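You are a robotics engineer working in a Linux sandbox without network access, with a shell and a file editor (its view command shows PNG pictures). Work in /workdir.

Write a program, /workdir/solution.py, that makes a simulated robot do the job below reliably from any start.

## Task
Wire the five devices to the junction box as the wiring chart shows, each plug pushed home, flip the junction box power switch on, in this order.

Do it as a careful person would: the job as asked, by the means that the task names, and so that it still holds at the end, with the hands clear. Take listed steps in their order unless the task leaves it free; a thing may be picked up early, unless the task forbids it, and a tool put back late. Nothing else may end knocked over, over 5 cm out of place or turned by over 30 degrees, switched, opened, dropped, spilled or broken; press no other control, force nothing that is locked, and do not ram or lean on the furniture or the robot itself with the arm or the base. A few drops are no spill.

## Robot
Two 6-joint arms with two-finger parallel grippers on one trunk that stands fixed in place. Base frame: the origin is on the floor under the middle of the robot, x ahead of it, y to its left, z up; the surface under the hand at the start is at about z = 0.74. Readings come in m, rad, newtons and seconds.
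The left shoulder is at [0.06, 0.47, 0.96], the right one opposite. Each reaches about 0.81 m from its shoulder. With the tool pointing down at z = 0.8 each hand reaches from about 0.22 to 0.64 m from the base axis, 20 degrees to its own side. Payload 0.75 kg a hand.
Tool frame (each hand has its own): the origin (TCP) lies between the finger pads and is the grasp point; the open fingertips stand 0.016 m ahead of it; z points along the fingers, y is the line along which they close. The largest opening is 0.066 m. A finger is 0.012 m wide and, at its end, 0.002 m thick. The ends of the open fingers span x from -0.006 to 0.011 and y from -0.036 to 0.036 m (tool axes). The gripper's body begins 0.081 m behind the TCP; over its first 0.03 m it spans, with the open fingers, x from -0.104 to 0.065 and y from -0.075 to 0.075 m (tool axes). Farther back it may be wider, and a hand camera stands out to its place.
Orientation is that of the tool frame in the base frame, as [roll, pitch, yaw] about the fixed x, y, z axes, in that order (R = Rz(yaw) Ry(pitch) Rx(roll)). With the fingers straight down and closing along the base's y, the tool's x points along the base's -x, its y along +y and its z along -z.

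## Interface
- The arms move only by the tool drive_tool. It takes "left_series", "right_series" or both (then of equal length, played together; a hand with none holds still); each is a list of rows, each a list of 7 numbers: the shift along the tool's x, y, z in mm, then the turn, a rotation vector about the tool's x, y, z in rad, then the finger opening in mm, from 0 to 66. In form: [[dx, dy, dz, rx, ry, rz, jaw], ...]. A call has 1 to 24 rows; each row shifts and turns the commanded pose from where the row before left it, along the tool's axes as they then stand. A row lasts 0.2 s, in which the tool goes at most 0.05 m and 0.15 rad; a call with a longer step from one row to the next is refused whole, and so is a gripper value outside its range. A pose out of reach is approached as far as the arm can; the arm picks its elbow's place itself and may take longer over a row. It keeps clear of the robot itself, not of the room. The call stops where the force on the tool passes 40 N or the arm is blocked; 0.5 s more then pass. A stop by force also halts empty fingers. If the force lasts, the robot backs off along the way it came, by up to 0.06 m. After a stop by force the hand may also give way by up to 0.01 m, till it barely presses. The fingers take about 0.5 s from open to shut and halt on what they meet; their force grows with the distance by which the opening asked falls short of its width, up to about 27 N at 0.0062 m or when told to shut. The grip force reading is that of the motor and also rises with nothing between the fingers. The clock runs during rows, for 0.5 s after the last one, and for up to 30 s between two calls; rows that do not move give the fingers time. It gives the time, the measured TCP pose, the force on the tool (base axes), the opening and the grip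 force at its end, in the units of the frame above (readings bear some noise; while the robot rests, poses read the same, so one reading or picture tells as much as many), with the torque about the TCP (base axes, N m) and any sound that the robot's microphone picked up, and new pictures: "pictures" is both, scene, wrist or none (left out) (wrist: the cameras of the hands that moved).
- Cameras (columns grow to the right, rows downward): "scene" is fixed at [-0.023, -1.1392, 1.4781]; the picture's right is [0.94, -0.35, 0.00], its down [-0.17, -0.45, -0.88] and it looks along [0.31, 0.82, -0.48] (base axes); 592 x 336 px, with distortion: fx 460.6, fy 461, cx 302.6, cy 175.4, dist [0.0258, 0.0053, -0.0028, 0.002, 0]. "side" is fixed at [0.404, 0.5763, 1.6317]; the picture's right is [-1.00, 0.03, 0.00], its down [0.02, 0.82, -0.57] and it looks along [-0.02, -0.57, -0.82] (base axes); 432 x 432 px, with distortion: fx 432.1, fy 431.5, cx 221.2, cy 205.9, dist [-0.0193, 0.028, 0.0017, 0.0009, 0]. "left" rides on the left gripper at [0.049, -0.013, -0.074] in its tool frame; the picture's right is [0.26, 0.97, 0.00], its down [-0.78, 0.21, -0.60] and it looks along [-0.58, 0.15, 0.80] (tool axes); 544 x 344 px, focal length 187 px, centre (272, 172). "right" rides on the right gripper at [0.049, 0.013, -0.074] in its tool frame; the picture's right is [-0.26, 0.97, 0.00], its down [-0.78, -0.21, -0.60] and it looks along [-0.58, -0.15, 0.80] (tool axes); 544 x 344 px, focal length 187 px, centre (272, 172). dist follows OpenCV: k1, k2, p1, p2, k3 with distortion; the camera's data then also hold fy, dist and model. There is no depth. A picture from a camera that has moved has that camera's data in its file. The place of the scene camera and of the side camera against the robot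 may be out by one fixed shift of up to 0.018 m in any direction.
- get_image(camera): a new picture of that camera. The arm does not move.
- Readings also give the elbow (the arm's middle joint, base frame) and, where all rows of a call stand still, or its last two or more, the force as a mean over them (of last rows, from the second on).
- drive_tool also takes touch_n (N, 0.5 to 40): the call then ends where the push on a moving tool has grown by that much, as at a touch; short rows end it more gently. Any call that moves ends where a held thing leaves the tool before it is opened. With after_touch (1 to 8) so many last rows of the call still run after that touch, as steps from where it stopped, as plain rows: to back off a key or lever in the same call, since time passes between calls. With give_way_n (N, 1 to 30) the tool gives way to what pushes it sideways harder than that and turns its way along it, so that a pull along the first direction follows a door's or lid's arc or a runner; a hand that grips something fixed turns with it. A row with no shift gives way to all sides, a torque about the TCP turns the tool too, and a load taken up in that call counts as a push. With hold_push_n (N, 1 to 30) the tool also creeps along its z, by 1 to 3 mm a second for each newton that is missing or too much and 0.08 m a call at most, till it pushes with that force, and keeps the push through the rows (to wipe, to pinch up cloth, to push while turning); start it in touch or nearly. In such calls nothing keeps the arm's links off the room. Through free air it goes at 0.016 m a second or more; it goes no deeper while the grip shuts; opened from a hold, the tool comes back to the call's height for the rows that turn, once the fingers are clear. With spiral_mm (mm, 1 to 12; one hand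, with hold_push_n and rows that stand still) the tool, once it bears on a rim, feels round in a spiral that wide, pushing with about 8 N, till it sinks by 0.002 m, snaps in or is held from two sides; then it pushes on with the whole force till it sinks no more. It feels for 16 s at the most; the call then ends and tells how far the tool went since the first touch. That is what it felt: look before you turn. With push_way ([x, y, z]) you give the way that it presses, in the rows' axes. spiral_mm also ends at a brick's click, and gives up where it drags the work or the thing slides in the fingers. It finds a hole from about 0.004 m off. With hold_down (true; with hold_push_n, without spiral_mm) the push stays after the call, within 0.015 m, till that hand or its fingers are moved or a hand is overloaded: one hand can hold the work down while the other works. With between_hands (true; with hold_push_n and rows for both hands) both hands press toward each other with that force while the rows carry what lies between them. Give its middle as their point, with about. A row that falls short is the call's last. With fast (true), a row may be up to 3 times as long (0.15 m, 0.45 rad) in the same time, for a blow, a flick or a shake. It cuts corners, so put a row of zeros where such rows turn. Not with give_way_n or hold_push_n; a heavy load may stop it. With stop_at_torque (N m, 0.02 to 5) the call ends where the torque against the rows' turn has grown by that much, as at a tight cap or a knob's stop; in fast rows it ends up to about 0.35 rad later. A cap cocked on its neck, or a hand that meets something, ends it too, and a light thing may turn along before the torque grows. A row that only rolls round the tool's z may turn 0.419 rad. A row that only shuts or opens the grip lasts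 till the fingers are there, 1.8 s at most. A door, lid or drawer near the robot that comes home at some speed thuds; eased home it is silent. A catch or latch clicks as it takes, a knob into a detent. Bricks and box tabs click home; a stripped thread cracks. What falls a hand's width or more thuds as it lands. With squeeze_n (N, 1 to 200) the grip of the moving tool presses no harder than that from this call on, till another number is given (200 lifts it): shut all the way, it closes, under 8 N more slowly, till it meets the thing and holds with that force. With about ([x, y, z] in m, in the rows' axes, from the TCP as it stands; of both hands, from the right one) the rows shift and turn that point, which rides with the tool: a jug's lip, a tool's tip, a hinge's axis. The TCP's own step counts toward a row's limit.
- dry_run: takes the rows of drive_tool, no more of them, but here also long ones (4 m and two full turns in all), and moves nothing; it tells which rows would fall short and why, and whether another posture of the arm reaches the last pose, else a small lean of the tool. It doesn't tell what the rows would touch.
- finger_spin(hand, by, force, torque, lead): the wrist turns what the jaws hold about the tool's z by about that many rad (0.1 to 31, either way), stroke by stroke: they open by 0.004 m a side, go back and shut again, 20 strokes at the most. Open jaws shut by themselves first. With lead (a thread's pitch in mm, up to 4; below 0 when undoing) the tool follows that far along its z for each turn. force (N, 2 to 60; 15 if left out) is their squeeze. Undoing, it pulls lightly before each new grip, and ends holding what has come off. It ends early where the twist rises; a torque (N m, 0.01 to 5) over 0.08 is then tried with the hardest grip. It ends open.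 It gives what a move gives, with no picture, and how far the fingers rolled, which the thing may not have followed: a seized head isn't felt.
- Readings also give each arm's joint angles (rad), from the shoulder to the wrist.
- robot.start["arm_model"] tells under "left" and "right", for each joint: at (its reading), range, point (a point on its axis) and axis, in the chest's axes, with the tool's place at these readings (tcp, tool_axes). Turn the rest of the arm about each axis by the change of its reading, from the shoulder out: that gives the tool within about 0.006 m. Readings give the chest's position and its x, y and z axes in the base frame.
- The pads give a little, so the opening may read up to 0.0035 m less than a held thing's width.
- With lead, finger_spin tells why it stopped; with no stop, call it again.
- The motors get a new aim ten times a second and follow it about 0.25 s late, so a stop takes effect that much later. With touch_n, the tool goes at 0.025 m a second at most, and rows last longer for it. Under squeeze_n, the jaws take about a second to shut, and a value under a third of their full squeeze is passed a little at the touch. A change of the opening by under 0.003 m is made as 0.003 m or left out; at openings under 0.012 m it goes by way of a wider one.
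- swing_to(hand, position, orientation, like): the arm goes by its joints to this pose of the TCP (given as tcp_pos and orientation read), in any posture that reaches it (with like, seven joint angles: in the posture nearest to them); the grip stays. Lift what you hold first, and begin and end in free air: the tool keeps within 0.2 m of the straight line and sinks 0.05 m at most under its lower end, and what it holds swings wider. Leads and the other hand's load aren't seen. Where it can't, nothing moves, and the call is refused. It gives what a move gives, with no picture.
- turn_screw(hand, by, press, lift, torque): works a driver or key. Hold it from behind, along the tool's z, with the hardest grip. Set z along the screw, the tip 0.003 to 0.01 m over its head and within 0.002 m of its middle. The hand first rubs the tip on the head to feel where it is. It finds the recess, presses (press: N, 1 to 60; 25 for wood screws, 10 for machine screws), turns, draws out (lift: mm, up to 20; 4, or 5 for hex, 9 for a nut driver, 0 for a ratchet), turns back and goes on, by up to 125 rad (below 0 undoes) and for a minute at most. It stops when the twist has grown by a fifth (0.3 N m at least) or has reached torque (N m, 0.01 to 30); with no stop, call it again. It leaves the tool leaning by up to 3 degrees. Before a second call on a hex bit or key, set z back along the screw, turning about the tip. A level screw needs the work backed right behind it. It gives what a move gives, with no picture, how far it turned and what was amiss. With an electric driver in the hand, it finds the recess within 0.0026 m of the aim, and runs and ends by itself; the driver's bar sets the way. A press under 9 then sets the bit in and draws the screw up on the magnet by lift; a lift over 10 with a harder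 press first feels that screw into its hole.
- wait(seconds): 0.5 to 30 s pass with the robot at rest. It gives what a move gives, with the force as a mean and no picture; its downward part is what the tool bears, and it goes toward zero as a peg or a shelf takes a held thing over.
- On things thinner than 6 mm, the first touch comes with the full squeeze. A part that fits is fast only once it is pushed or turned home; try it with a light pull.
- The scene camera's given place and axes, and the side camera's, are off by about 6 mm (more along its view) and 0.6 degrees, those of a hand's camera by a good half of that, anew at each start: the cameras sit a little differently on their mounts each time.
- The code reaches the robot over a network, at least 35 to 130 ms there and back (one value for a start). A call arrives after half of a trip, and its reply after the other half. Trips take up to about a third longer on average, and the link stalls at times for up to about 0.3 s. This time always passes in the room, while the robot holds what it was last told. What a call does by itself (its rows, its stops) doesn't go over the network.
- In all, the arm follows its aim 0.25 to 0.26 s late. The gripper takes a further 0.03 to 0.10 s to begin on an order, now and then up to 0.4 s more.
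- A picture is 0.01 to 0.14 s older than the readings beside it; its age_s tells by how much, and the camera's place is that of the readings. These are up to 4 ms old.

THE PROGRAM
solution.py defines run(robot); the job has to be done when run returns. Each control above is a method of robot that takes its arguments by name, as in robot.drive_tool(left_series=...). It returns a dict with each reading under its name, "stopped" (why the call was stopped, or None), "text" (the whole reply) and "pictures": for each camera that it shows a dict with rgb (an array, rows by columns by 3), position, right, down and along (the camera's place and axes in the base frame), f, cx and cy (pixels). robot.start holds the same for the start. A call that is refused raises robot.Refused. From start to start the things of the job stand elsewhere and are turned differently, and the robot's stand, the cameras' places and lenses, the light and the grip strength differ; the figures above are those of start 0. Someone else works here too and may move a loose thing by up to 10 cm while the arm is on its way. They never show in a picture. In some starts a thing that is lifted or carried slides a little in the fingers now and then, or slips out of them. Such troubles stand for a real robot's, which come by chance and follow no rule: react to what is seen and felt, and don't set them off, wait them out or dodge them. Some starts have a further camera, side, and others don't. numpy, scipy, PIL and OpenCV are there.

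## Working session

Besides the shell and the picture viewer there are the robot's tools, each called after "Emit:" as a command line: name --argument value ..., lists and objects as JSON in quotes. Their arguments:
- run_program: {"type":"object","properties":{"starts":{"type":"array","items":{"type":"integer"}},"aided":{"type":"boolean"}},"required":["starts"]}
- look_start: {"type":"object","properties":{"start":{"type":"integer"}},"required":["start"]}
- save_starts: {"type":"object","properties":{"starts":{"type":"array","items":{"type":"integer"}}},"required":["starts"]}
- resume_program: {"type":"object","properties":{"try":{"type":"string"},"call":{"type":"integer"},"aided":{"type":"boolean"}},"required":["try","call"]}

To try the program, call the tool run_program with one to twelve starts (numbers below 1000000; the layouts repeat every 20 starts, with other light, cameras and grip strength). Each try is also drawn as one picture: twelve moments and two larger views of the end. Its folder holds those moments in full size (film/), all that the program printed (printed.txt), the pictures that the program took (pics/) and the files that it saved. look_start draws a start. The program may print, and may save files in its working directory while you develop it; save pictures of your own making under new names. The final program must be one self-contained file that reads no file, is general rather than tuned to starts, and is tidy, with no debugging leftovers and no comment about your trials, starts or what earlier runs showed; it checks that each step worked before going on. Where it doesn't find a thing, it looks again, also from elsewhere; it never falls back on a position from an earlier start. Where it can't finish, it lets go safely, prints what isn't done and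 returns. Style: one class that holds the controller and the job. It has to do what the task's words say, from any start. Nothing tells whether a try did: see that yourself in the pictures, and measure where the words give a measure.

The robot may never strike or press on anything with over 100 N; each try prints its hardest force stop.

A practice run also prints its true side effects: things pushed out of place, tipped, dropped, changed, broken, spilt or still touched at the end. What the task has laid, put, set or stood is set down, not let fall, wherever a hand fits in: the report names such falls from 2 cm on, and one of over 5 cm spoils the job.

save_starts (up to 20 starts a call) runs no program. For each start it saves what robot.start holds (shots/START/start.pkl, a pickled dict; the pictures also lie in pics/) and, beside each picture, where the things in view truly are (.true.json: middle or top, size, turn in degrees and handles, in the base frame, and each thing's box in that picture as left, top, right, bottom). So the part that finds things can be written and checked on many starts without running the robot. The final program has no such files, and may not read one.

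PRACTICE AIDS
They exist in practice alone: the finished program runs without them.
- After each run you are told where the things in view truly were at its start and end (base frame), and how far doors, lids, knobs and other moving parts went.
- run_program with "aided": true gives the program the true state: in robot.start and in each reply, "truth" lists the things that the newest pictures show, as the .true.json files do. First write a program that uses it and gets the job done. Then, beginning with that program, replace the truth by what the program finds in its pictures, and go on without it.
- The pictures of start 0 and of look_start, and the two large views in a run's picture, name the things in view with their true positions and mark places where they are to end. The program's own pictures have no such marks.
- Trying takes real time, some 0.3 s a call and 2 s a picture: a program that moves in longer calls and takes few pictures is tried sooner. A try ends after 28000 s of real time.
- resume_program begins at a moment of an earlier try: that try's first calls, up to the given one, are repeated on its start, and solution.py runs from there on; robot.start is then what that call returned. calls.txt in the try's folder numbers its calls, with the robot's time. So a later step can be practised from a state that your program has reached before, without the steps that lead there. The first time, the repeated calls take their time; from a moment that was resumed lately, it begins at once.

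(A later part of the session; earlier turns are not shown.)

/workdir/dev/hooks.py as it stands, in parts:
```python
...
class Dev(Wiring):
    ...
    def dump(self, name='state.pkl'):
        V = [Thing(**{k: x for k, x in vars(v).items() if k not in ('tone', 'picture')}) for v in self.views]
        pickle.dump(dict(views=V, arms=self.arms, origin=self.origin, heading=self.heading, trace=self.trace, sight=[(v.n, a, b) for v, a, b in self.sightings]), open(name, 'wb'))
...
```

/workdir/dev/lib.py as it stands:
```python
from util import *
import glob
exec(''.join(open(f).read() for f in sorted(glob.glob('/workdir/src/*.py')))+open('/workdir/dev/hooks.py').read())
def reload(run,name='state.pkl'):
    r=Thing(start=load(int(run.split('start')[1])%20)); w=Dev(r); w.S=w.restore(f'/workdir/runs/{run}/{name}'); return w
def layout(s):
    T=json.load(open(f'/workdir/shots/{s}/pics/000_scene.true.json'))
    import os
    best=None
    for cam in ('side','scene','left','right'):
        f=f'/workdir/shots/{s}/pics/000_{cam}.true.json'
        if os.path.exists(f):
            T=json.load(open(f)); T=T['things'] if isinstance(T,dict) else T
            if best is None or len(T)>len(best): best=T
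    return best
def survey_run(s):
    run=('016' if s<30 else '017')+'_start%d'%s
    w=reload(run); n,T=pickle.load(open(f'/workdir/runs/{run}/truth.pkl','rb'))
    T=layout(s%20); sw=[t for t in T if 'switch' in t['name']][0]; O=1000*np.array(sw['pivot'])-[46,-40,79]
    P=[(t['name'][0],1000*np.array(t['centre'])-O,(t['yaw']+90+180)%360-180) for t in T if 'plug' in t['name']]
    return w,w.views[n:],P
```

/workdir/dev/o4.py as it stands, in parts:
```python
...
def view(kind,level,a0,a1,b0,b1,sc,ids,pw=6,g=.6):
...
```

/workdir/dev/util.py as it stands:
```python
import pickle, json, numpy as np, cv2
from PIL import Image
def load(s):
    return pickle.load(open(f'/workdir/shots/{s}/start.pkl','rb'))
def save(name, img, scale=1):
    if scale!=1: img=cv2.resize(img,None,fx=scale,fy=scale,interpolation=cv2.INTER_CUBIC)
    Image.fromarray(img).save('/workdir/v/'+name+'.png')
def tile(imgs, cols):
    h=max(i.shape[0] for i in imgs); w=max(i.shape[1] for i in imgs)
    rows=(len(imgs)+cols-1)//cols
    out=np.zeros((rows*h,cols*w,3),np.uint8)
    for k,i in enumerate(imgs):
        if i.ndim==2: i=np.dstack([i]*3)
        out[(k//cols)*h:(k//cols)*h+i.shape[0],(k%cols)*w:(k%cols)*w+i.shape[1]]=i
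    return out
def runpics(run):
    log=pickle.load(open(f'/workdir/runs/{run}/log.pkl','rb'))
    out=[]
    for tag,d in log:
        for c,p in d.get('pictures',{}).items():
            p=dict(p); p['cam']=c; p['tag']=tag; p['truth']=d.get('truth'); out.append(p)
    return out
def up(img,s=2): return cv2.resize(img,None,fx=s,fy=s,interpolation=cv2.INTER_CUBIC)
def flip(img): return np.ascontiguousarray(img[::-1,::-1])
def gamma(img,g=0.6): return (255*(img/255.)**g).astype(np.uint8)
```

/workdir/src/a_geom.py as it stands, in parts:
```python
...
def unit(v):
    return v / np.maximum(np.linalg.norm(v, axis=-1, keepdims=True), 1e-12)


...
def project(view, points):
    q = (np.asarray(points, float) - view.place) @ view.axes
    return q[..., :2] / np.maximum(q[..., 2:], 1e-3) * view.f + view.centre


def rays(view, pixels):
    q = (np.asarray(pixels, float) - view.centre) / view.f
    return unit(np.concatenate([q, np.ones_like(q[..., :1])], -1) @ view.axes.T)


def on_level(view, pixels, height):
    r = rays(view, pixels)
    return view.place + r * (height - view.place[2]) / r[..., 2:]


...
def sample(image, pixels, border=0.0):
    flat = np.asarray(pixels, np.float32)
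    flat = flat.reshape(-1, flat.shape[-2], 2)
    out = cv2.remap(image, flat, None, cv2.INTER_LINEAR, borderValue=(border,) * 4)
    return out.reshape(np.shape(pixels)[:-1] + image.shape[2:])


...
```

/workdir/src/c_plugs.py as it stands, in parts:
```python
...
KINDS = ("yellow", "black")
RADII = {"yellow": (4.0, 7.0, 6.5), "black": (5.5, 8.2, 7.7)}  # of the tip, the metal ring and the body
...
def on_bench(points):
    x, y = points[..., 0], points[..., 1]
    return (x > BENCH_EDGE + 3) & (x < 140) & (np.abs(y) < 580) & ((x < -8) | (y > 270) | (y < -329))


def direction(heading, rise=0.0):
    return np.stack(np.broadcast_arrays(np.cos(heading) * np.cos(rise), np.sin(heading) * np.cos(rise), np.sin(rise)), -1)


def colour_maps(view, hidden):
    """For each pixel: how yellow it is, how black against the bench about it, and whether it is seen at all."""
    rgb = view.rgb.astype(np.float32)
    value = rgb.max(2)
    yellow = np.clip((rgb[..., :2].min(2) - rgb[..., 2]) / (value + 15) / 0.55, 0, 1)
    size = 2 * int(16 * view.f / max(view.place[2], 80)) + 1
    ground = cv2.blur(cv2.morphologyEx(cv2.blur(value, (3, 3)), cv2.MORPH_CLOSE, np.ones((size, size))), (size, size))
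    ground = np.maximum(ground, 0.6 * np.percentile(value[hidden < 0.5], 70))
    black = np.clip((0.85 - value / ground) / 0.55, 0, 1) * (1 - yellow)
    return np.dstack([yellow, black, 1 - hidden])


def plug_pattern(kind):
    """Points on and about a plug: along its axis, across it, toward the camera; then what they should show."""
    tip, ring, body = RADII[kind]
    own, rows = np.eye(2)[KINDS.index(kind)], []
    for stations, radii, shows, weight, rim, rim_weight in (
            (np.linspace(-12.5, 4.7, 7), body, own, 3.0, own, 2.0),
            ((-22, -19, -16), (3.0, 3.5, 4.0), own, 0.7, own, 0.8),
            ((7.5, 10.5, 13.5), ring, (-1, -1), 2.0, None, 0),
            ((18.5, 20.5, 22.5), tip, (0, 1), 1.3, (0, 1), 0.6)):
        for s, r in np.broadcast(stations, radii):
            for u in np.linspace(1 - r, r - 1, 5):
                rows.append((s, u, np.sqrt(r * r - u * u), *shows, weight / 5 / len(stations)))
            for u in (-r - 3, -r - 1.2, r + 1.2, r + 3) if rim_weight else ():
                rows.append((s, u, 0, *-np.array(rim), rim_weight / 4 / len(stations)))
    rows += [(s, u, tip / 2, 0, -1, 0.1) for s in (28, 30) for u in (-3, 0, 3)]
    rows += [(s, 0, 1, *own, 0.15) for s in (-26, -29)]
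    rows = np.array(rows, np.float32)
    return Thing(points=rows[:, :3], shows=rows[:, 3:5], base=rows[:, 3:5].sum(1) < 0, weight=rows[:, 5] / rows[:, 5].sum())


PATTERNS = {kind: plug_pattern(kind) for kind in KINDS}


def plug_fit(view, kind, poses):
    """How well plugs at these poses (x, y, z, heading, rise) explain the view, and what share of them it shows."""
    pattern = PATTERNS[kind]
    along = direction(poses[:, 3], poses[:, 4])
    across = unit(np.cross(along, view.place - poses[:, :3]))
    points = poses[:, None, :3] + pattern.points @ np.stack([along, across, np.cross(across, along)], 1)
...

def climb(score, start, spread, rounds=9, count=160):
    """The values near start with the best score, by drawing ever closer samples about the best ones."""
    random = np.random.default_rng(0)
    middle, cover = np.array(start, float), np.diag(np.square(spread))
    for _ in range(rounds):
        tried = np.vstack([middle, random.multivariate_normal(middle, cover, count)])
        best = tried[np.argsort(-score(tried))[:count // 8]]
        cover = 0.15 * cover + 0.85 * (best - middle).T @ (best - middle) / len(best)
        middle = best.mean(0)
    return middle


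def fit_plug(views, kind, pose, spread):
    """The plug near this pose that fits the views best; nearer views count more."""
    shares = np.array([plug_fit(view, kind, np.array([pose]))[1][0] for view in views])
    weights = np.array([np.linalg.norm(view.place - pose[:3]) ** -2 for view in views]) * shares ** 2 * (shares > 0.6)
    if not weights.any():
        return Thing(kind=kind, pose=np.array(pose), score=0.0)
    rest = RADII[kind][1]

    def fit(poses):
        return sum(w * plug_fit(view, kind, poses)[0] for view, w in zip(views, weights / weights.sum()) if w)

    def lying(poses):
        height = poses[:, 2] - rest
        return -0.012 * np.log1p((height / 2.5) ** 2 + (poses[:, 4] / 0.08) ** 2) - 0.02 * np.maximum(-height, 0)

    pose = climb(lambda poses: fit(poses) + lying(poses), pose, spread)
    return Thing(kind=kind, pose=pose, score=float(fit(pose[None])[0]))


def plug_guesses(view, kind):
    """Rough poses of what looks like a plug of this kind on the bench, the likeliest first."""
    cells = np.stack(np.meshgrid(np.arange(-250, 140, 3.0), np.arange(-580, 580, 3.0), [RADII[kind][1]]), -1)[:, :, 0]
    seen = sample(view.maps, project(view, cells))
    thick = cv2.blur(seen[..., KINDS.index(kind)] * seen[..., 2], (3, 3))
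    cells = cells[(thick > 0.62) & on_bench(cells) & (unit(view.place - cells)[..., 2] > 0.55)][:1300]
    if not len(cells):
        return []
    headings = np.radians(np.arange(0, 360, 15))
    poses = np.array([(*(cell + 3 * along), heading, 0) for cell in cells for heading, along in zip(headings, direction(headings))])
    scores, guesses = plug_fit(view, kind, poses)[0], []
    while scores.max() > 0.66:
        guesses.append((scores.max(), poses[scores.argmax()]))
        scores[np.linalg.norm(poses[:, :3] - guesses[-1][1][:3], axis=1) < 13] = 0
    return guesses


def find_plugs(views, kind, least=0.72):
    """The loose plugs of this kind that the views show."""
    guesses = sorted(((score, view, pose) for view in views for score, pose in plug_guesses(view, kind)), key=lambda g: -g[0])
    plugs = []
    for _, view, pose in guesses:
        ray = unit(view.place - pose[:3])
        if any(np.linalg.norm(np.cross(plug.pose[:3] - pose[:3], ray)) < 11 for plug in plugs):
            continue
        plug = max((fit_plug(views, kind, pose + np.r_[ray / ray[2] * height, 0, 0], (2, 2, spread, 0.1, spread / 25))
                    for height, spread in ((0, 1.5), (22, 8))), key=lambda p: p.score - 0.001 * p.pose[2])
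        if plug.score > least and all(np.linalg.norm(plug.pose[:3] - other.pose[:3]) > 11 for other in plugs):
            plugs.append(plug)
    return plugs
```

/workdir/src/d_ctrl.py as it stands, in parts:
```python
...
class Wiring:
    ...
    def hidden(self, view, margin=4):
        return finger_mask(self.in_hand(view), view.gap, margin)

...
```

```bash
cd /workdir/dev; cat > p2.py <<'E'
from lib import *
rows=[]
for s in range(20,40):
    w,V,P=survey_run(s)
    for v in V:
        v.maps=colour_maps(v,w.hidden(v))
        for k,c,h in P:
            pose=np.r_[c,np.radians(h),0]
            if k=='b' and plug_fit(v,'black',pose[None])[1][0]>0.9 and unit(v.place-c)[2]>0.6:
                p=fit_plug([v],'black',pose,(1.5,1.5,0.3,0.03,0.01)); px=project(v,c)
                g=px+np.stack(np.meshgrid(np.arange(-24,24,0.25),np.arange(-24,24,0.25)),-1)
                rows.append((p.score,s,unit(v.place-c)[2],np.vstack([sample(v.rgb,g),(255*sample(v.maps,g)[...,[0,1,1]]).astype(np.uint8)])))
rows.sort(key=lambda r:r[0]); print(len(rows),np.percentile([r[0] for r in rows],[0,10,50,90]))
sel=rows[:16:1][:12]+rows[len(rows)//2:][:2]+rows[-2:]
for r in sel: cv2.putText(r[3],'%.2f %d %.2f'%r[:3],(2,14),0,0.5,(255,0,0),1)
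save('m1',tile([r[3] for r in sel],8))
E
python3 p2.py
```

```text
164 [0.69 0.74 0.82 0.87]
```

View /workdir/v/m1.png

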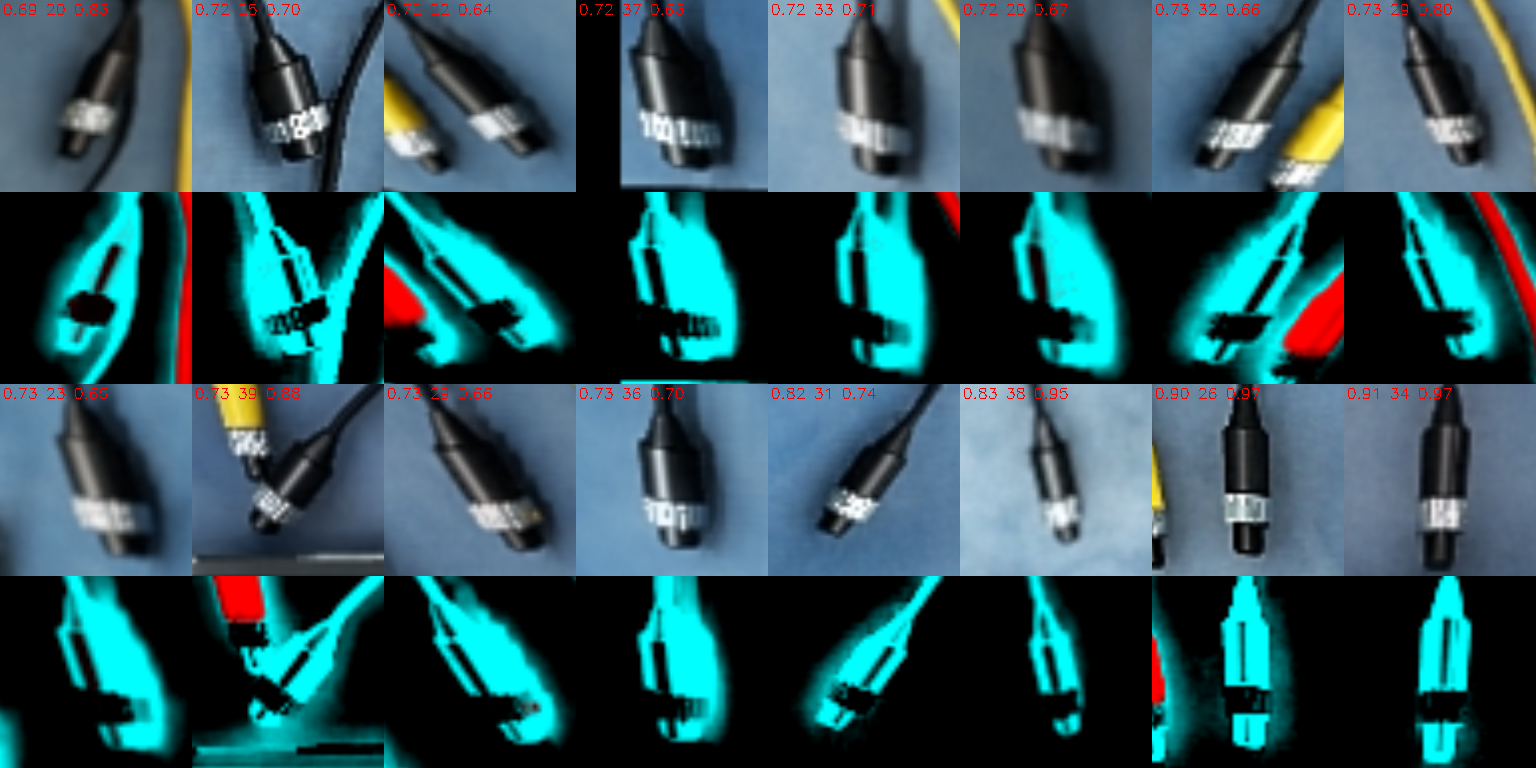

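```bash
cd /workdir/dev; cat > p3.py <<'E'
from lib import *
def feats(view,hidden):
    rows,cols=hidden.shape; px=np.stack(np.meshgrid(np.arange(cols),np.arange(rows)),-1)
    bench=on_bench(on_level(view,px,0))&(hidden<0.5)&(rays(view,px)[...,2]<-0.3)
    g=np.where(bench[...,None],view.rgb,np.median(view.rgb[bench],0).astype(np.uint8))
    g=cv2.medianBlur(g,2*int(32*view.f/max(view.place[2],80))+1)
    return np.log((view.rgb+12.0)/(g+12.0)).astype(np.float32), np.log((g[...,2]+12.0)/(g[...,0]+12.0)).astype(np.float32)
D=[]
for s in range(20,40):
    w,V,P=survey_run(s)
    for v in V:
        hid=w.hidden(v); v.maps=colour_maps(v,hid); L,cg=feats(v,hid); F=np.dstack([L,cg])
        for k,c,h in P:
            kind='black' if k=='b' else 'yellow'; pose=np.r_[c,np.radians(h),0]
            if plug_fit(v,kind,pose[None])[1][0]>0.95 and unit(v.place-c)[2]>0.6 and min(np.linalg.norm(q[1]-c) for q in P if q[1] is not c)>45:
                p=fit_plug([v],kind,pose,(1.0,1.0,0.3,0.02,0.01)).pose; a=direction(p[3]); b=unit(np.cross(a,v.place-p[:3])); n=np.cross(b,a); tip,ring,body=RADII[kind]
                def pts(S,r,U): return np.array([p[:3]+s_*a+u*b+np.sqrt(max(r*r-u*u,0))*n for s_ in S for u in U])
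                for cls,Q in ((1 if k=='y' else 2,pts((-10,-4,2),body,np.linspace(2-body,body-2,5))),(3,pts((9.5,11.5),ring,np.linspace(2.5-ring,ring-2.5,4))),(2,pts((20.5,),tip,(-1.5,0,1.5))),(0,pts((-8,0,10),0,(-body-6,-body-3.5,body+3.5,body+6)))):
                    D+=[np.r_[f,cls,s] for f in sample(F,project(v,Q)[None])[0]]
D=np.array(D); np.save('px.npy',D); print(np.bincount(D[:,4].astype(int)))
img=np.full((600,1200,3),255,np.uint8); col=[(0,0,255),(220,180,0),(0,0,0),(255,0,0)]
for d in D[np.random.permutation(len(D))]:
    cv2.circle(img,(int(400+d[2]*160),int(450-(d[0]-d[2])*250)),0,col[int(d[4])],-1)
    cv2.circle(img,(int(1000+d[2]*160),int(450-(d[0]-d[2])/d[3]*150)),0,col[int(d[4])],-1)
for x in (400,1000): cv2.line(img,(x,0),(x,600),(0,200,0),1)
for y in (450,300): cv2.line(img,(0,y),(1200,y),(0,200,0),1)
save('m1',img); print([np.median(D[D[:,5]==s,3]).round(2) for s in range(20,40)])
E
python3 p3.py
```

```text
[4092 3120 3018 2728]/workdir/dev/p3.py:24: RuntimeWarning: invalid value encountered in scalar divide
  cv2.circle(img,(int(1000+d[2]*160),int(450-(d[0]-d[2])/d[3]*150)),0,col[int(d[4])],-1)
Traceback (most recent call last):
  File "/workdir/dev/p3.py", line 24, in <module>
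    cv2.circle(img,(int(1000+d[2]*160),int(450-(d[0]-d[2])/d[3]*150)),0,col[int(d[4])],-1)
                                       ~~~^^^^^^^^^^^^^^^^^^^^^^^^^^
ValueError: cannot convert float NaN to integer
```

View /workdir/v/m1.png

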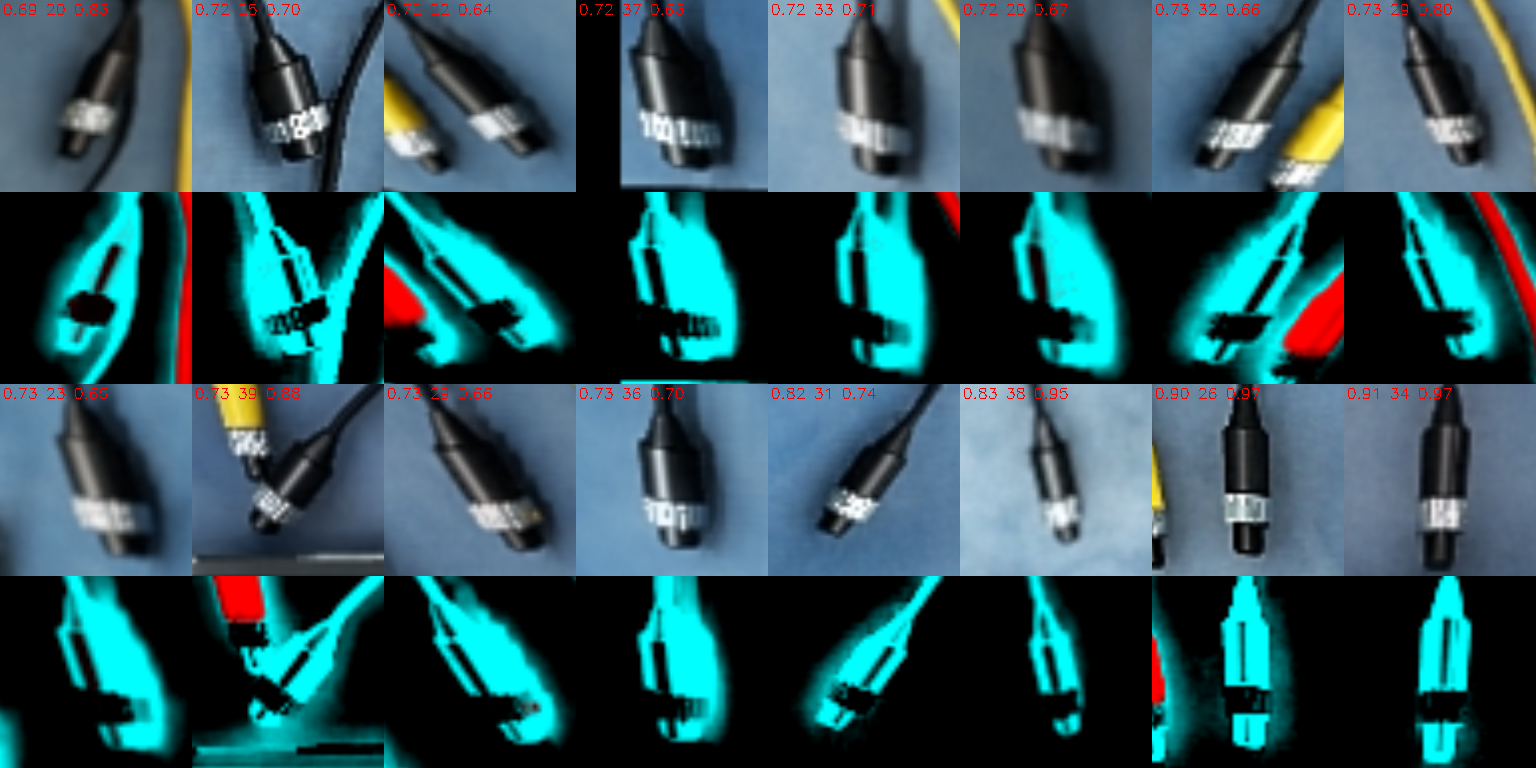

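```bash
cd /workdir/dev; cat > p4.py <<'E'
from util import *
D=np.load('px.npy')
img=np.full((520,1200,3),255,np.uint8); col=[(0,0,255),(220,180,0),(0,0,0),(255,0,0)]
for d in D[np.random.permutation(len(D))]:
    cv2.circle(img,(int(400+d[2]*160),int(420-(d[0]-d[2])*250)),0,col[int(d[4])],-1)
    cv2.circle(img,(int(1000+d[2]*160),int(420-(d[0]-d[2])/max(d[3],0.15)*150)),0,col[int(d[4])],-1)
for x in (400,1000): cv2.line(img,(x,0),(x,600),(0,200,0),1)
for y in (420,270): cv2.line(img,(0,y),(1200,y),(0,200,0),1)
save('m1',img); print([float(np.median(D[D[:,5]==s,3]).round(2)) for s in range(20,40)], np.percentile(D[:,3],[0,1,5,50,95]).round(2))
E
python3 p4.py
```

```text
[0.2800000011920929, 0.5400000214576721, 0.30000001192092896, 0.27000001072883606, 0.3700000047683716, 0.3799999952316284, 0.3799999952316284, 0.49000000953674316, 0.3499999940395355, 0.36000001430511475, 0.4099999964237213, 0.3700000047683716, 0.30000001192092896, 0.27000001072883606, 0.3400000035762787, 0.28999999165534973, 0.38999998569488525, 0.27000001072883606, 0.3799999952316284, 0.46000000834465027] [0.   0.11 0.17 0.35 0.58]
```

View /workdir/v/m1.png

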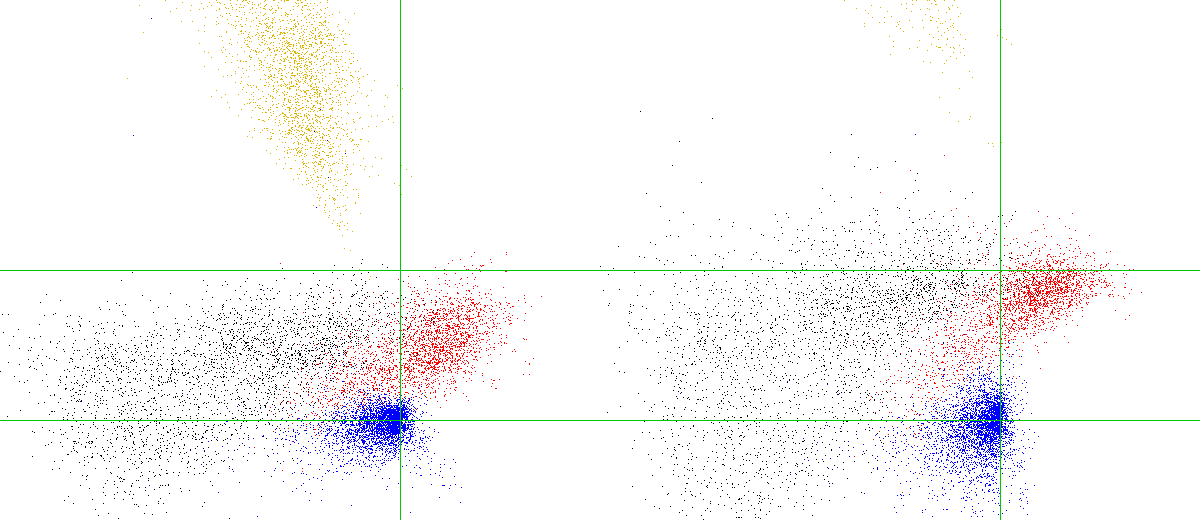

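```bash
cd /workdir; python3 - <<'E'
s=open('src/c_plugs.py').read()
a=s.index('def colour_maps'); b=s.index('def climb')
s=s[:a]+'''def colour_maps(view, hidden):
    """For each pixel: how far it is bare bench, yellow, black or metal; all 0 where it is hidden."""
    pixels = np.stack(np.meshgrid(*map(np.arange, hidden.shape[::-1])), -1)
    bench = on_bench(on_level(view, pixels, 0)) & (hidden < 0.5) & (rays(view, pixels)[..., 2] < -0.3)
    usual = np.median(view.rgb[bench if bench.any() else hidden < 0.5], axis=0).astype(np.uint8)
    ground = cv2.medianBlur(np.where(bench[..., None], view.rgb, usual), 2 * int(32 * view.f / max(view.place[2], 80)) + 1)
    rgb, ground = view.rgb + np.float32(12), ground + np.float32(12)
    light = np.log(rgb[..., 2] / ground[..., 2])
    warmth = (np.log(rgb[..., 0] / ground[..., 0]) - light) / np.maximum(np.log(ground[..., 2] / ground[..., 0]), 0.2)
    strange = np.hypot(light / np.where(light < 0, 0.8, 0.3), np.maximum(warmth, 0) / 0.45)
    yellow = np.clip((rgb[..., :2].min(2) - rgb[..., 2]) / rgb.max(2) / 0.5 - 0.1, 0, 1)
    grey = np.clip((strange - 0.55) / 0.9, 0, 1) * (1 - yellow)
    metal = grey * np.clip((light + 0.55) / 0.6, 0, 1)
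    return (np.dstack([1 - yellow - grey, yellow, grey - metal, metal]) * (1 - hidden[..., None])).astype(np.float32)


def plug_pattern(kind):
    """Points on and about a plug (along it, across it, toward the camera), their parts and the colours that suit."""
    tip, ring, body = RADII[kind]
    black, beside_black = (0, 0, 1, 0.55), (1, 0.8, 0, 0.3)
    own, beside = ((0, 1, 0, 0), (1, 0, 0.8, 0.8)) if kind == "yellow" else (black, beside_black)
    rows = []
    for part, stations, radii, colour, about in ((0, np.linspace(-12.5, 4.7, 7), body, own, beside),
                                                 (1, (-22, -19, -16), (3.0, 3.5, 4.0), own, beside),
                                                 (2, (7.5, 10.5, 13.5), ring, (0.1, 0, 0.15, 1), (1, 0.6, 0.6, 0)),
                                                 (3, (18.5, 20.5, 22.5), tip, black, beside_black)):
        for s, r in np.broadcast(stations, radii):
            rows += [(s, u, np.sqrt(r * r - u * u), part, *colour) for u in np.linspace(1 - r, r - 1, 5)]
            rows += [(s, u, 0, 4, *about) for u in (-r - 3, -r - 1.2, r + 1.2, r + 3)]
    rows += [(s, u, tip / 2, 4, *beside_black) for s in (28, 30) for u in (-3, 0, 3)]
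    rows += [(s, 0, 1, 1, *own) for s in (-26, -29)]
    rows = np.array(rows, np.float32)
    parts = rows[:, 3:4] == np.arange(5)
    return Thing(points=rows[:, :3], colours=rows[:, 4:], parts=(parts / parts.sum(0)).astype(np.float32))


PATTERNS = {kind: plug_pattern(kind) for kind in KINDS}
PART_WEIGHTS = np.array([0.28, 0.09, 0.22, 0.11, 0.30])  # body, boot, ring, tip, surroundings


def plug_fit(view, kind, poses):
    """How well plugs at these poses (x, y, z, heading, rise) explain the view, and what share of them it shows."""
    pattern = PATTERNS[kind]
    along = direction(poses[:, 3], poses[:, 4])
    across = unit(np.cross(along, view.place - poses[:, :3]))
    points = poses[:, None, :3] + pattern.points @ np.stack([along, across, np.cross(across, along)], 1)
    seen = sample(view.maps, project(view, points))
    shown = seen.sum(-1) @ pattern.parts
    fits = (seen * pattern.colours).sum(-1) @ pattern.parts + 0.5 * (1 - shown)
    return np.exp(np.log(0.05 + 0.95 * fits) @ PART_WEIGHTS), shown @ PART_WEIGHTS


'''+s[b:]
s=s.replace("thick = cv2.blur(seen[..., KINDS.index(kind)] * seen[..., 2], (3, 3))","thick = cv2.blur(seen @ PATTERNS[kind].colours[0], (3, 3))").replace("scores.max() > 0.66","scores.max() > 0.5")
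open('src/c_plugs.py','w').write(s)
E
cat > dev/p1.py <<'E'
from lib import *
import sys
E=[]; R=[]
for s in map(int,sys.argv[1:]):
    w,V,P=survey_run(s); t=time.time()
    for v in V: v.maps=colour_maps(v,w.hidden(v))
    F=[p for k in KINDS for p in find_plugs(V,k,0.5)]; line=[]; false=[(0,0)]
    for p in F:
        k,c,h=min([q for q in P if q[0]==p.kind[0]],key=lambda q:np.linalg.norm(q[1]-p.pose[:3]))
        d=np.r_[p.pose[:3]-c,(np.degrees(p.pose[3])-h+180)%360-180]
        if np.linalg.norm(d[:2])<8 and abs(d[3])<20: E.append(np.r_[d,p.score,k=='b']); line.append(p.score)
        else: false.append((round(p.score,2),p.kind[0],p.pose[:3].round().astype(int).tolist()))
    print(s,len(line),'min %.2f'%min(line),'%.1fs'%(time.time()-t),len(false)-1,max(false,key=lambda f:f[0]))
E=np.array(E)
for b in (0,1):
    e=E[E[:,5]==b]; print(e.mean(0),e.std(0),np.abs(e).max(0))
E
cd dev; python3 p1.py $(seq 20 39)
```

```text
20 10 min 0.81 5.5s 35 (0.69, 'b', [-139, -2, 45])
21 10 min 0.75 5.0s 14 (0.69, 'b', [-1, 236, 9])
22 10 min 0.80 6.5s 41 (0.67, 'b', [-1, -184, 9])
23 10 min 0.80 5.8s 29 (0.65, 'b', [-60, -230, 22])
24 10 min 0.77 6.7s 28 (0.65, 'b', [-1, 93, 8])
25 10 min 0.74 7.1s 43 (0.74, 'b', [-136, -9, 28])
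26 10 min 0.83 7.9s 30 (0.76, 'b', [-75, 117, 17])
27 10 min 0.75 6.1s 28 (0.88, 'b', [-133, 96, 19])
28 10 min 0.70 9.3s 36 (0.72, 'b', [-92, 217, 28])
29 10 min 0.80 6.5s 33 (0.66, 'b', [-1, 218, 8])
30 10 min 0.80 5.2s 26 (0.78, 'b', [-106, 115, 15])
31 10 min 0.75 5.0s 21 (0.64, 'b', [-99, 26, 48])
32 10 min 0.83 7.7s 34 (0.72, 'y', [-109, -69, 71])
33 10 min 0.71 5.4s 25 (0.65, 'b', [-2, -88, 8])
34 10 min 0.81 6.4s 29 (0.66, 'b', [-241, -73, 27])
35 10 min 0.80 8.0s 42 (0.78, 'b', [-111, 10, 39])
36 10 min 0.80 8.6s 29 (0.7, 'b', [-86, 207, 36])
37 10 min 0.79 6.4s 44 (0.82, 'b', [-118, -29, 24])
38 10 min 0.78 5.6s 31 (0.67, 'b', [-11, 27, 20])
39 11 min 0.72 4.4s 25 (0.71, 'b', [-92, 115, 12])
[-0.83  0.4   0.25 -0.06  0.82  0.  ] [1.   1.11 0.65 2.   0.04 0.  ] [3.69 6.12 5.32 9.87 0.89 0.  ]
[-0.6   0.51  0.39  0.16  0.83  1.  ] [1.04 1.25 1.36 1.6  0.04 0.  ] [ 6.33  4.41 11.56  6.16  0.92  1.  ]
```

```bash
cd /workdir; python3 - <<'E'
s=open('src/c_plugs.py').read()
a=s.index('def find_plugs')
s=s[:a]+'''def paint_out(view, plug, colour):
    """Fills the plug's outline in the view's colour maps."""
    ends = plug.pose[:3] + np.outer((-20, 20), direction(*plug.pose[3:]))
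    width = 2 * RADII[plug.kind][1] * view.f / max((plug.pose[:3] - view.place) @ view.axes[:, 2], 30)
    a, b = np.clip(project(view, ends), -9999, 9999).round().astype(int)
    mask = cv2.line(np.zeros(view.maps.shape[:2], np.uint8), tuple(a), tuple(b), 1, int(width) + 1) > 0
    view.maps[mask] = view.maps[mask].sum(-1, keepdims=True) * np.float32(colour)


def find_plugs(views, least=0.7):
    """The loose plugs that the views show."""
    views = [Thing(**{**vars(view), "maps": view.maps.copy()}) for view in views]
    guesses = [(score, kind, view, pose) for view in views for kind in KINDS for score, pose in plug_guesses(view, kind)]
    plugs = []
    for _, kind, view, pose in sorted(guesses, key=lambda g: -g[0]):
        if plug_fit(view, kind, pose[None])[0] < 0.55:
            continue
        plug = fit_plug(views, kind, pose, (2, 2, 1, 0.1, 0.04))
        if plug.score < least + 0.05:
            ray = view.place - pose[:3]
            raised = [fit_plug(views, kind, pose + np.r_[ray / ray[2] * height, 0, 0], (3, 3, 6, 0.1, 0.3)) for height in (14, 32)]
            plug = max([plug] + [p for p in raised if p.score > plug.score + 0.06], key=lambda p: p.score)
        if plug.score > least and on_bench(plug.pose):
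            plugs.append(plug)
            for other in views:
                paint_out(other, plug, (0.6, 0.1, 0.2, 0.1))
    return plugs
'''
s=s.replace("scores.max() > 0.5","scores.max() > 0.58")
open('src/c_plugs.py','w').write(s)
E
sed -i 's/F=\[p for k in KINDS for p in find_plugs(V,k,0.5)\]/F=find_plugs(V,0.62)/' dev/p1.py
cd dev; python3 p1.py $(seq 20 39)
```

```text
20 10 min 0.81 2.9s 0 (0, 0)
21 10 min 0.75 1.7s 0 (0, 0)
22 10 min 0.80 1.7s 0 (0, 0)
23 10 min 0.79 1.9s 0 (0, 0)
24 10 min 0.78 2.0s 0 (0, 0)
25 10 min 0.73 2.5s 0 (0, 0)
26 10 min 0.83 3.3s 1 (0.65, 'b', [-151, 35, 41])
27 10 min 0.75 2.1s 0 (0, 0)
28 10 min 0.70 3.6s 0 (0, 0)
29 10 min 0.80 2.2s 0 (0, 0)
30 10 min 0.79 1.8s 0 (0, 0)
31 10 min 0.75 1.8s 0 (0, 0)
32 10 min 0.82 2.4s 0 (0, 0)
33 10 min 0.71 1.9s 0 (0, 0)
34 10 min 0.81 2.5s 0 (0, 0)
35 10 min 0.80 3.0s 0 (0, 0)
36 10 min 0.80 2.3s 0 (0, 0)
37 10 min 0.79 2.3s 1 (0.64, 'b', [-13, -239, 8])
38 10 min 0.78 1.4s 0 (0, 0)
39 10 min 0.75 1.6s 0 (0, 0)
[-0.8   0.39  0.1   0.03  0.82  0.  ] [1.01 1.   0.3  0.95 0.04 0.  ] [3.7  3.33 1.47 4.16 0.89 0.  ]
[-0.54  0.58  0.16  0.13  0.83  1.  ] [0.77 1.03 0.44 1.14 0.04 0.  ] [3.53 3.66 1.68 4.18 0.92 1.  ]
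```

```bash
cd /workdir; cat > src/c_wires.py <<'E'


# ---------------------------------------------------------------- cables

CABLE_LENGTH = 330.0
CABLE_STEP = 6.0


def colours_at(views, points):
    """The colour maps at these points, mostly from the view that looks straight down on them; 0 where unseen."""
    total = 0.0
    for view in views:
        steep = np.maximum(unit(view.place - points)[..., 2:], 0)
        total = total + sample(view.soft, project(view, points)) * steep ** 16
    return total / (total.sum(-1, keepdims=True) + 1e-4)


def trace_cable(views, plug, others):
    """Follows the cable from the plug; gives for each of the others how well it leads there, and by which path."""
    tail = plug.pose[:3] - 24 * direction(*plug.pose[3:])
    ends = np.array([other.pose[:3] - 24 * direction(*other.pose[3:]) for other in others])
    turns = np.array([-0.36, -0.24, -0.15, -0.07, 0, 0.07, 0.15, 0.24, 0.36])
    paths, headings, scores = tail[None, None], np.array([plug.pose[3] + np.pi]), np.zeros(1)
    best = [(0.0, None)] * len(others)
    for count in range(1, int(1.08 * CABLE_LENGTH / CABLE_STEP)):
        headings = headings[:, None] + turns
        points = paths[:, -1:] + CABLE_STEP * direction(headings)
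        points[..., 2] = 2.5 + (tail[2] - 2.5) * (1 + np.cos(np.pi * min(count * CABLE_STEP / 230, 1))) / 2
        seen = colours_at(views, points)
        if plug.kind == "black":
            seen *= on_bench(points)[..., None]
        gain = seen[..., 1 + KINDS.index(plug.kind)] + 0.55 * (1 - seen.sum(-1)) - 3 * turns ** 2
        scores, points, headings = (scores[:, None] + gain).ravel(), points.reshape(-1, 3), headings.ravel()
        order = np.argsort(-scores)
        cells = (np.c_[points[:, :2] / 3, headings / 0.15].round() @ (1e6, 1e3, 1))[order]
        keep = order[np.sort(np.unique(cells, return_index=True)[1])[:900]]
        paths = np.concatenate([paths[keep // len(turns)], points[keep, None]], 1)
        headings, scores = headings[keep], scores[keep]
        for k, other in enumerate(others if count * CABLE_STEP > 0.88 * CABLE_LENGTH else ()):
            miss = np.linalg.norm(paths[:, -1, :2] - ends[k, :2], axis=1)
            fits = scores / count - 0.01 * miss - 0.2 * (1 - np.cos(headings - other.pose[3]))
            best[k] = max(best[k], (fits.max(), paths[fits.argmax()]), key=lambda b: b[0])
    return best


def pair_up(views, plugs):
    """Joins plugs of one kind, loose or seated, into the leads whose cables fit the views best."""
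    links = {}
    for plug in plugs:
        others = [other for other in plugs if other is not plug and not other.socket]
        for other, (fit, path) in zip(others, trace_cable(views, plug, others) if others else ()):
            key = frozenset((id(plug), id(other)))
            if key not in links or fit > links[key].fit:
                links[key] = Thing(kind=plug.kind, plugs=[plug, other], fit=fit, path=path)
    choices = [chosen for chosen in itertools.combinations(links, len(plugs) // 2)
               if len(frozenset().union(*chosen)) == 2 * len(chosen)]
    return [links[key] for key in max(choices, key=lambda chosen: sum(links[key].fit for key in chosen), default=())]
E
sed -i 's/return Thing(kind=kind, pose=np.array(pose), score=0.0)/return Thing(kind=kind, pose=np.array(pose), score=0.0, socket=None)/; s/return Thing(kind=kind, pose=pose, score=float(fit(pose\[None\])\[0\]))/return Thing(kind=kind, pose=pose, score=float(fit(pose[None])[0]), socket=None)/; s/def find_plugs(views, least=0.7)/def find_plugs(views, least=0.67)/' src/c_plugs.py
cat > dev/p5.py <<'E'
from lib import *
import sys
out=[]; ALL={}
for s in map(int,sys.argv[1:]):
    w,V,P=survey_run(s)
    for v in V: v.maps=colour_maps(v,w.hidden(v)); v.soft=cv2.GaussianBlur(v.maps,(0,0),0.6)
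    F=find_plugs(V); t=time.time()
    L=[l for k in KINDS for l in pair_up(V,[p for p in F if p.kind==k])]; ALL[s]=L
    idx=lambda p:int(np.argmin([np.linalg.norm(q[1]-p.pose[:3]) for q in P]))//2
    print(s,'%.1fs'%(time.time()-t),all(idx(l.plugs[0])==idx(l.plugs[1]) for l in L),[(round(float(l.fit),2),0 if l.path is None else 6*len(l.path)-6) for l in L])
pickle.dump(ALL,open('leads.pkl','wb'))
E
cd dev; python3 p5.py $(seq 20 39)
```

```text
20 2.5s True [(0.75, 324), (0.77, 324), (0.7, 324), (0.0, 0), (0.61, 324)]
21 2.5s True [(0.68, 324), (0.88, 324), (0.84, 324), (0.0, 0), (0.84, 324)]
22 2.3s True [(0.8, 324), (0.85, 324), (0.75, 324), (0.64, 312), (0.71, 318)]
23 2.4s True [(0.71, 324), (0.75, 324), (0.71, 324), (0.79, 324), (0.0, 0)]
24 2.4s True [(0.75, 324), (0.69, 324), (0.68, 324), (0.67, 318), (0.51, 324)]
25 2.3s True [(0.73, 324), (0.62, 324), (0.79, 324), (0.36, 324), (0.0, 0)]
26 2.2s True [(0.85, 324), (0.89, 324), (0.84, 318), (0.84, 324), (0.9, 318)]
27 2.3s True [(0.75, 324), (0.7, 324), (0.74, 324), (0.0, 0), (0.57, 330)]
28 2.2s True [(0.74, 324), (0.78, 318), (0.74, 324), (0.7, 318), (0.63, 324)]
29 2.2s True [(0.79, 324), (0.68, 324), (0.66, 324), (0.0, 0), (0.73, 318)]
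30 2.1s True [(0.82, 324), (0.86, 324), (0.71, 324), (0.73, 324), (0.74, 324)]
31 2.3s True [(0.91, 318), (0.8, 324), (0.67, 324), (0.0, 0), (0.73, 324)]
32 2.3s True [(0.88, 324), (0.88, 324), (0.77, 324), (0.79, 324), (0.72, 306)]
33 2.3s True [(0.74, 330), (0.64, 324), (0.73, 324), (0.0, 0), (0.57, 324)]
34 2.2s True [(0.81, 324), (0.82, 318), (0.76, 324), (0.71, 324), (0.65, 318)]
35 2.1s True [(0.84, 324), (0.74, 324), (0.88, 318), (0.8, 324), (0.73, 318)]
36 2.3s True [(0.78, 324), (0.84, 324), (0.72, 330), (0.75, 324), (0.75, 324)]
37 2.4s True [(0.79, 324), (0.8, 324), (0.79, 318), (0.0, 0), (0.75, 324)]
38 2.3s True [(0.81, 324), (0.77, 324), (0.67, 324), (0.59, 330), (0.7, 324)]
39 2.2s True [(0.74, 324), (0.78, 324), (0.58, 324), (0.0, 0), (0.72, 324)]
```

```bash
cd /workdir; python3 - <<'E'
s=open('src/c_wires.py').read()
a=s.index('def trace_cable')
s=s[:a].replace('330.0','324.0')+'''def trace_cable(views, plug, other):
    """The cable's likeliest path from one plug to the other, and how well it fits the views."""
    tail, end = (p.pose[:3] - 24 * direction(*p.pose[3:]) for p in (plug, other))
    turns = np.array([-0.36, -0.24, -0.15, -0.07, 0, 0.07, 0.15, 0.24, 0.36])
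    paths, headings, scores = tail[None, None], np.array([plug.pose[3] + np.pi]), np.zeros(1)
    best = 0.0, None
    for count in range(1, int(CABLE_LENGTH / CABLE_STEP) + 2):
        left = CABLE_LENGTH - count * CABLE_STEP
        headings = headings[:, None] + turns
        points = paths[:, -1:] + CABLE_STEP * direction(headings)
        points[..., 2] = 2.5 + (tail[2] - 2.5) * (1 + np.cos(np.pi * min(count * CABLE_STEP / 230, 1))) / 2
        seen = colours_at(views, points)
        if plug.kind == "black":
            seen *= on_bench(points)[..., None]
        gain = seen[..., 1 + KINDS.index(plug.kind)] + 0.55 * (1 - seen.sum(-1)) - 3 * turns ** 2
        scores, points, headings = (scores[:, None] + gain).ravel(), points.reshape(-1, 3), headings.ravel()
        lead = np.clip(left / 3, 0, 35)
        span = np.linalg.norm((points + lead * (direction(headings) + direction(other.pose[3])) - end)[:, :2], axis=1)
        short = np.maximum(span + 2 * lead - max(left, 0) - 2, 0)
        if short.min() > 15:
            break
        order = np.argsort(0.25 * short - scores)
        cells = (np.c_[points[:, :2] / 3, headings / 0.18].round() @ (1e6, 1e3, 1))[order]
        keep = order[np.sort(np.unique(cells, return_index=True)[1])[:450]]
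        paths = np.concatenate([paths[keep // len(turns)], points[keep, None]], 1)
        headings, scores = headings[keep], scores[keep]
        if left < 20:
            fits = scores / count - 0.01 * span[keep] - 0.2 * (1 - np.cos(headings - other.pose[3]))
            best = max(best, (fits.max(), paths[fits.argmax()]), key=lambda b: b[0])
    return best


def pair_up(views, plugs):
    """Joins plugs of one kind, the seated ones first, into the leads whose cables fit the views best."""
    links = {(i, k): trace_cable(views, plugs[i], plugs[k])
             for i, k in itertools.combinations(range(len(plugs)), 2) if not plugs[k].socket}
    choices = [chosen for chosen in itertools.combinations(links, len(plugs) // 2) if len(set(sum(chosen, ()))) == 2 * len(chosen)]
    return [Thing(kind=plugs[i].kind, plugs=[plugs[i], plugs[k]], fit=links[i, k][0], path=links[i, k][1])
            for i, k in max(choices, key=lambda chosen: sum(links[key][0] for key in chosen), default=())]


def lies_on(views, upper, lower):
    """Over 0 where the first lead's cable is seen to cross over the second's, under 0 where it runs beneath."""
    if upper.kind == lower.kind or upper.path is None or lower.path is None:
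        return 0.0
    a, b = (np.concatenate([np.linspace(p, q, 6, endpoint=False) for p, q in zip(lead.path, lead.path[1:])]) for lead in (upper, lower))
    apart = np.linalg.norm(a[:, None, :2] - b[None, :, :2], axis=-1)
    shared = (a + b[apart.argmin(1)])[(apart.min(1) < 1.5) & on_bench(a)] / 2
    if not len(shared):
        return 0.0
    seen = colours_at(views, shared[None] + 4 * Z)[0].mean(0)
    return (seen[1] - seen[2]) * (1 if upper.kind == "yellow" else -1)
'''
open('src/c_wires.py','w').write(s)
E
cat > dev/p5.py <<'E'
from lib import *
import sys
out=[]; ALL={}
for s in map(int,sys.argv[1:]):
    w,V,P=survey_run(s)
    for v in V: v.maps=colour_maps(v,w.hidden(v)); v.soft=cv2.GaussianBlur(v.maps,(0,0),0.6)
    F=find_plugs(V); t=time.time()
    L=[l for k in KINDS for l in pair_up(V,[p for p in F if p.kind==k])]; ALL[s]=L
    idx=lambda p:int(np.argmin([np.linalg.norm(q[1]-p.pose[:3]) for q in P]))//2
    print(s,'%.1fs'%(time.time()-t),all(idx(l.plugs[0])==idx(l.plugs[1]) for l in L),np.array([l.fit for l in L]))
    for a,b in itertools.combinations(L,2):
        d=np.linalg.norm(a.path[:,None,:2]-b.path[None,:,:2],axis=-1)
        if d.min()<5:
            i=np.unravel_index(d.argmin(),d.shape)[0]; c=a.path[i]; v=max(V,key=lambda v:unit(v.place-c)[2]*sample(v.maps,project(v,c[None,None]))[0,0].sum())
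            x,y=np.mgrid[30:-30:-0.3,30:-30:-0.3]; G=np.stack([x+c[0],y+c[1],np.full(x.shape,4.)],-1); img=sample(v.rgb,project(v,G))
            for l in (a,b):
                for p in l.path: cv2.circle(img,(int((30-p[1]+c[1])/0.3),int((30-p[0]+c[0])/0.3)),1,(255,0,0),-1)
            cv2.putText(img,'%d %s%s %.2f'%(s,a.kind[0],b.kind[0],lies_on(V,a,b)),(2,14),0,0.55,(255,0,0),2); out.append(img)
pickle.dump(ALL,open('leads.pkl','wb')); save('m1',tile(out,7))
E
cd dev; python3 p5.py $(seq 20 39)
```

```text
20 1.4s True [0.74 0.74 0.7  0.5  0.6 ]
21 1.3s True [0.67 0.86 0.83 0.61 0.74]
22 1.2s True [0.79 0.84 0.74 0.63 0.73]
23 1.6s True [0.7  0.75 0.66 0.78 0.55]
24 1.7s True [0.76 0.66 0.66 0.65 0.53]
25 1.4s True [0.69 0.62 0.75 0.32 0.42]
26 1.5s True [0.82 0.86 0.86 0.77 0.9 ]
27 1.1s True [0.75 0.71 0.74 0.46 0.54]
28 1.4s True [0.73 0.78 0.74 0.69 0.56]
29 1.5s True [0.75 0.66 0.67 0.61 0.69]
30 1.5s True [0.82 0.84 0.72 0.72 0.74]
31 1.5s True [0.9  0.81 0.65 0.63 0.72]
32 1.6s True [0.87 0.87 0.77 0.79 0.73]
33 1.1s True [0.68 0.63 0.69 0.47 0.56]
34 1.1s True [0.77 0.83 0.74 0.7  0.62]
35 1.1s True [0.83 0.72 0.89 0.78 0.72]
36 0.8s True [0.76 0.82 0.71 0.75 0.74]
37 1.3s True [0.8  0.79 0.79 0.61 0.75]
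38 1.4s True [0.79 0.76 0.66 0.57 0.7 ]
39 1.2s True [0.71 0.77 0.6  0.63 0.67]
```

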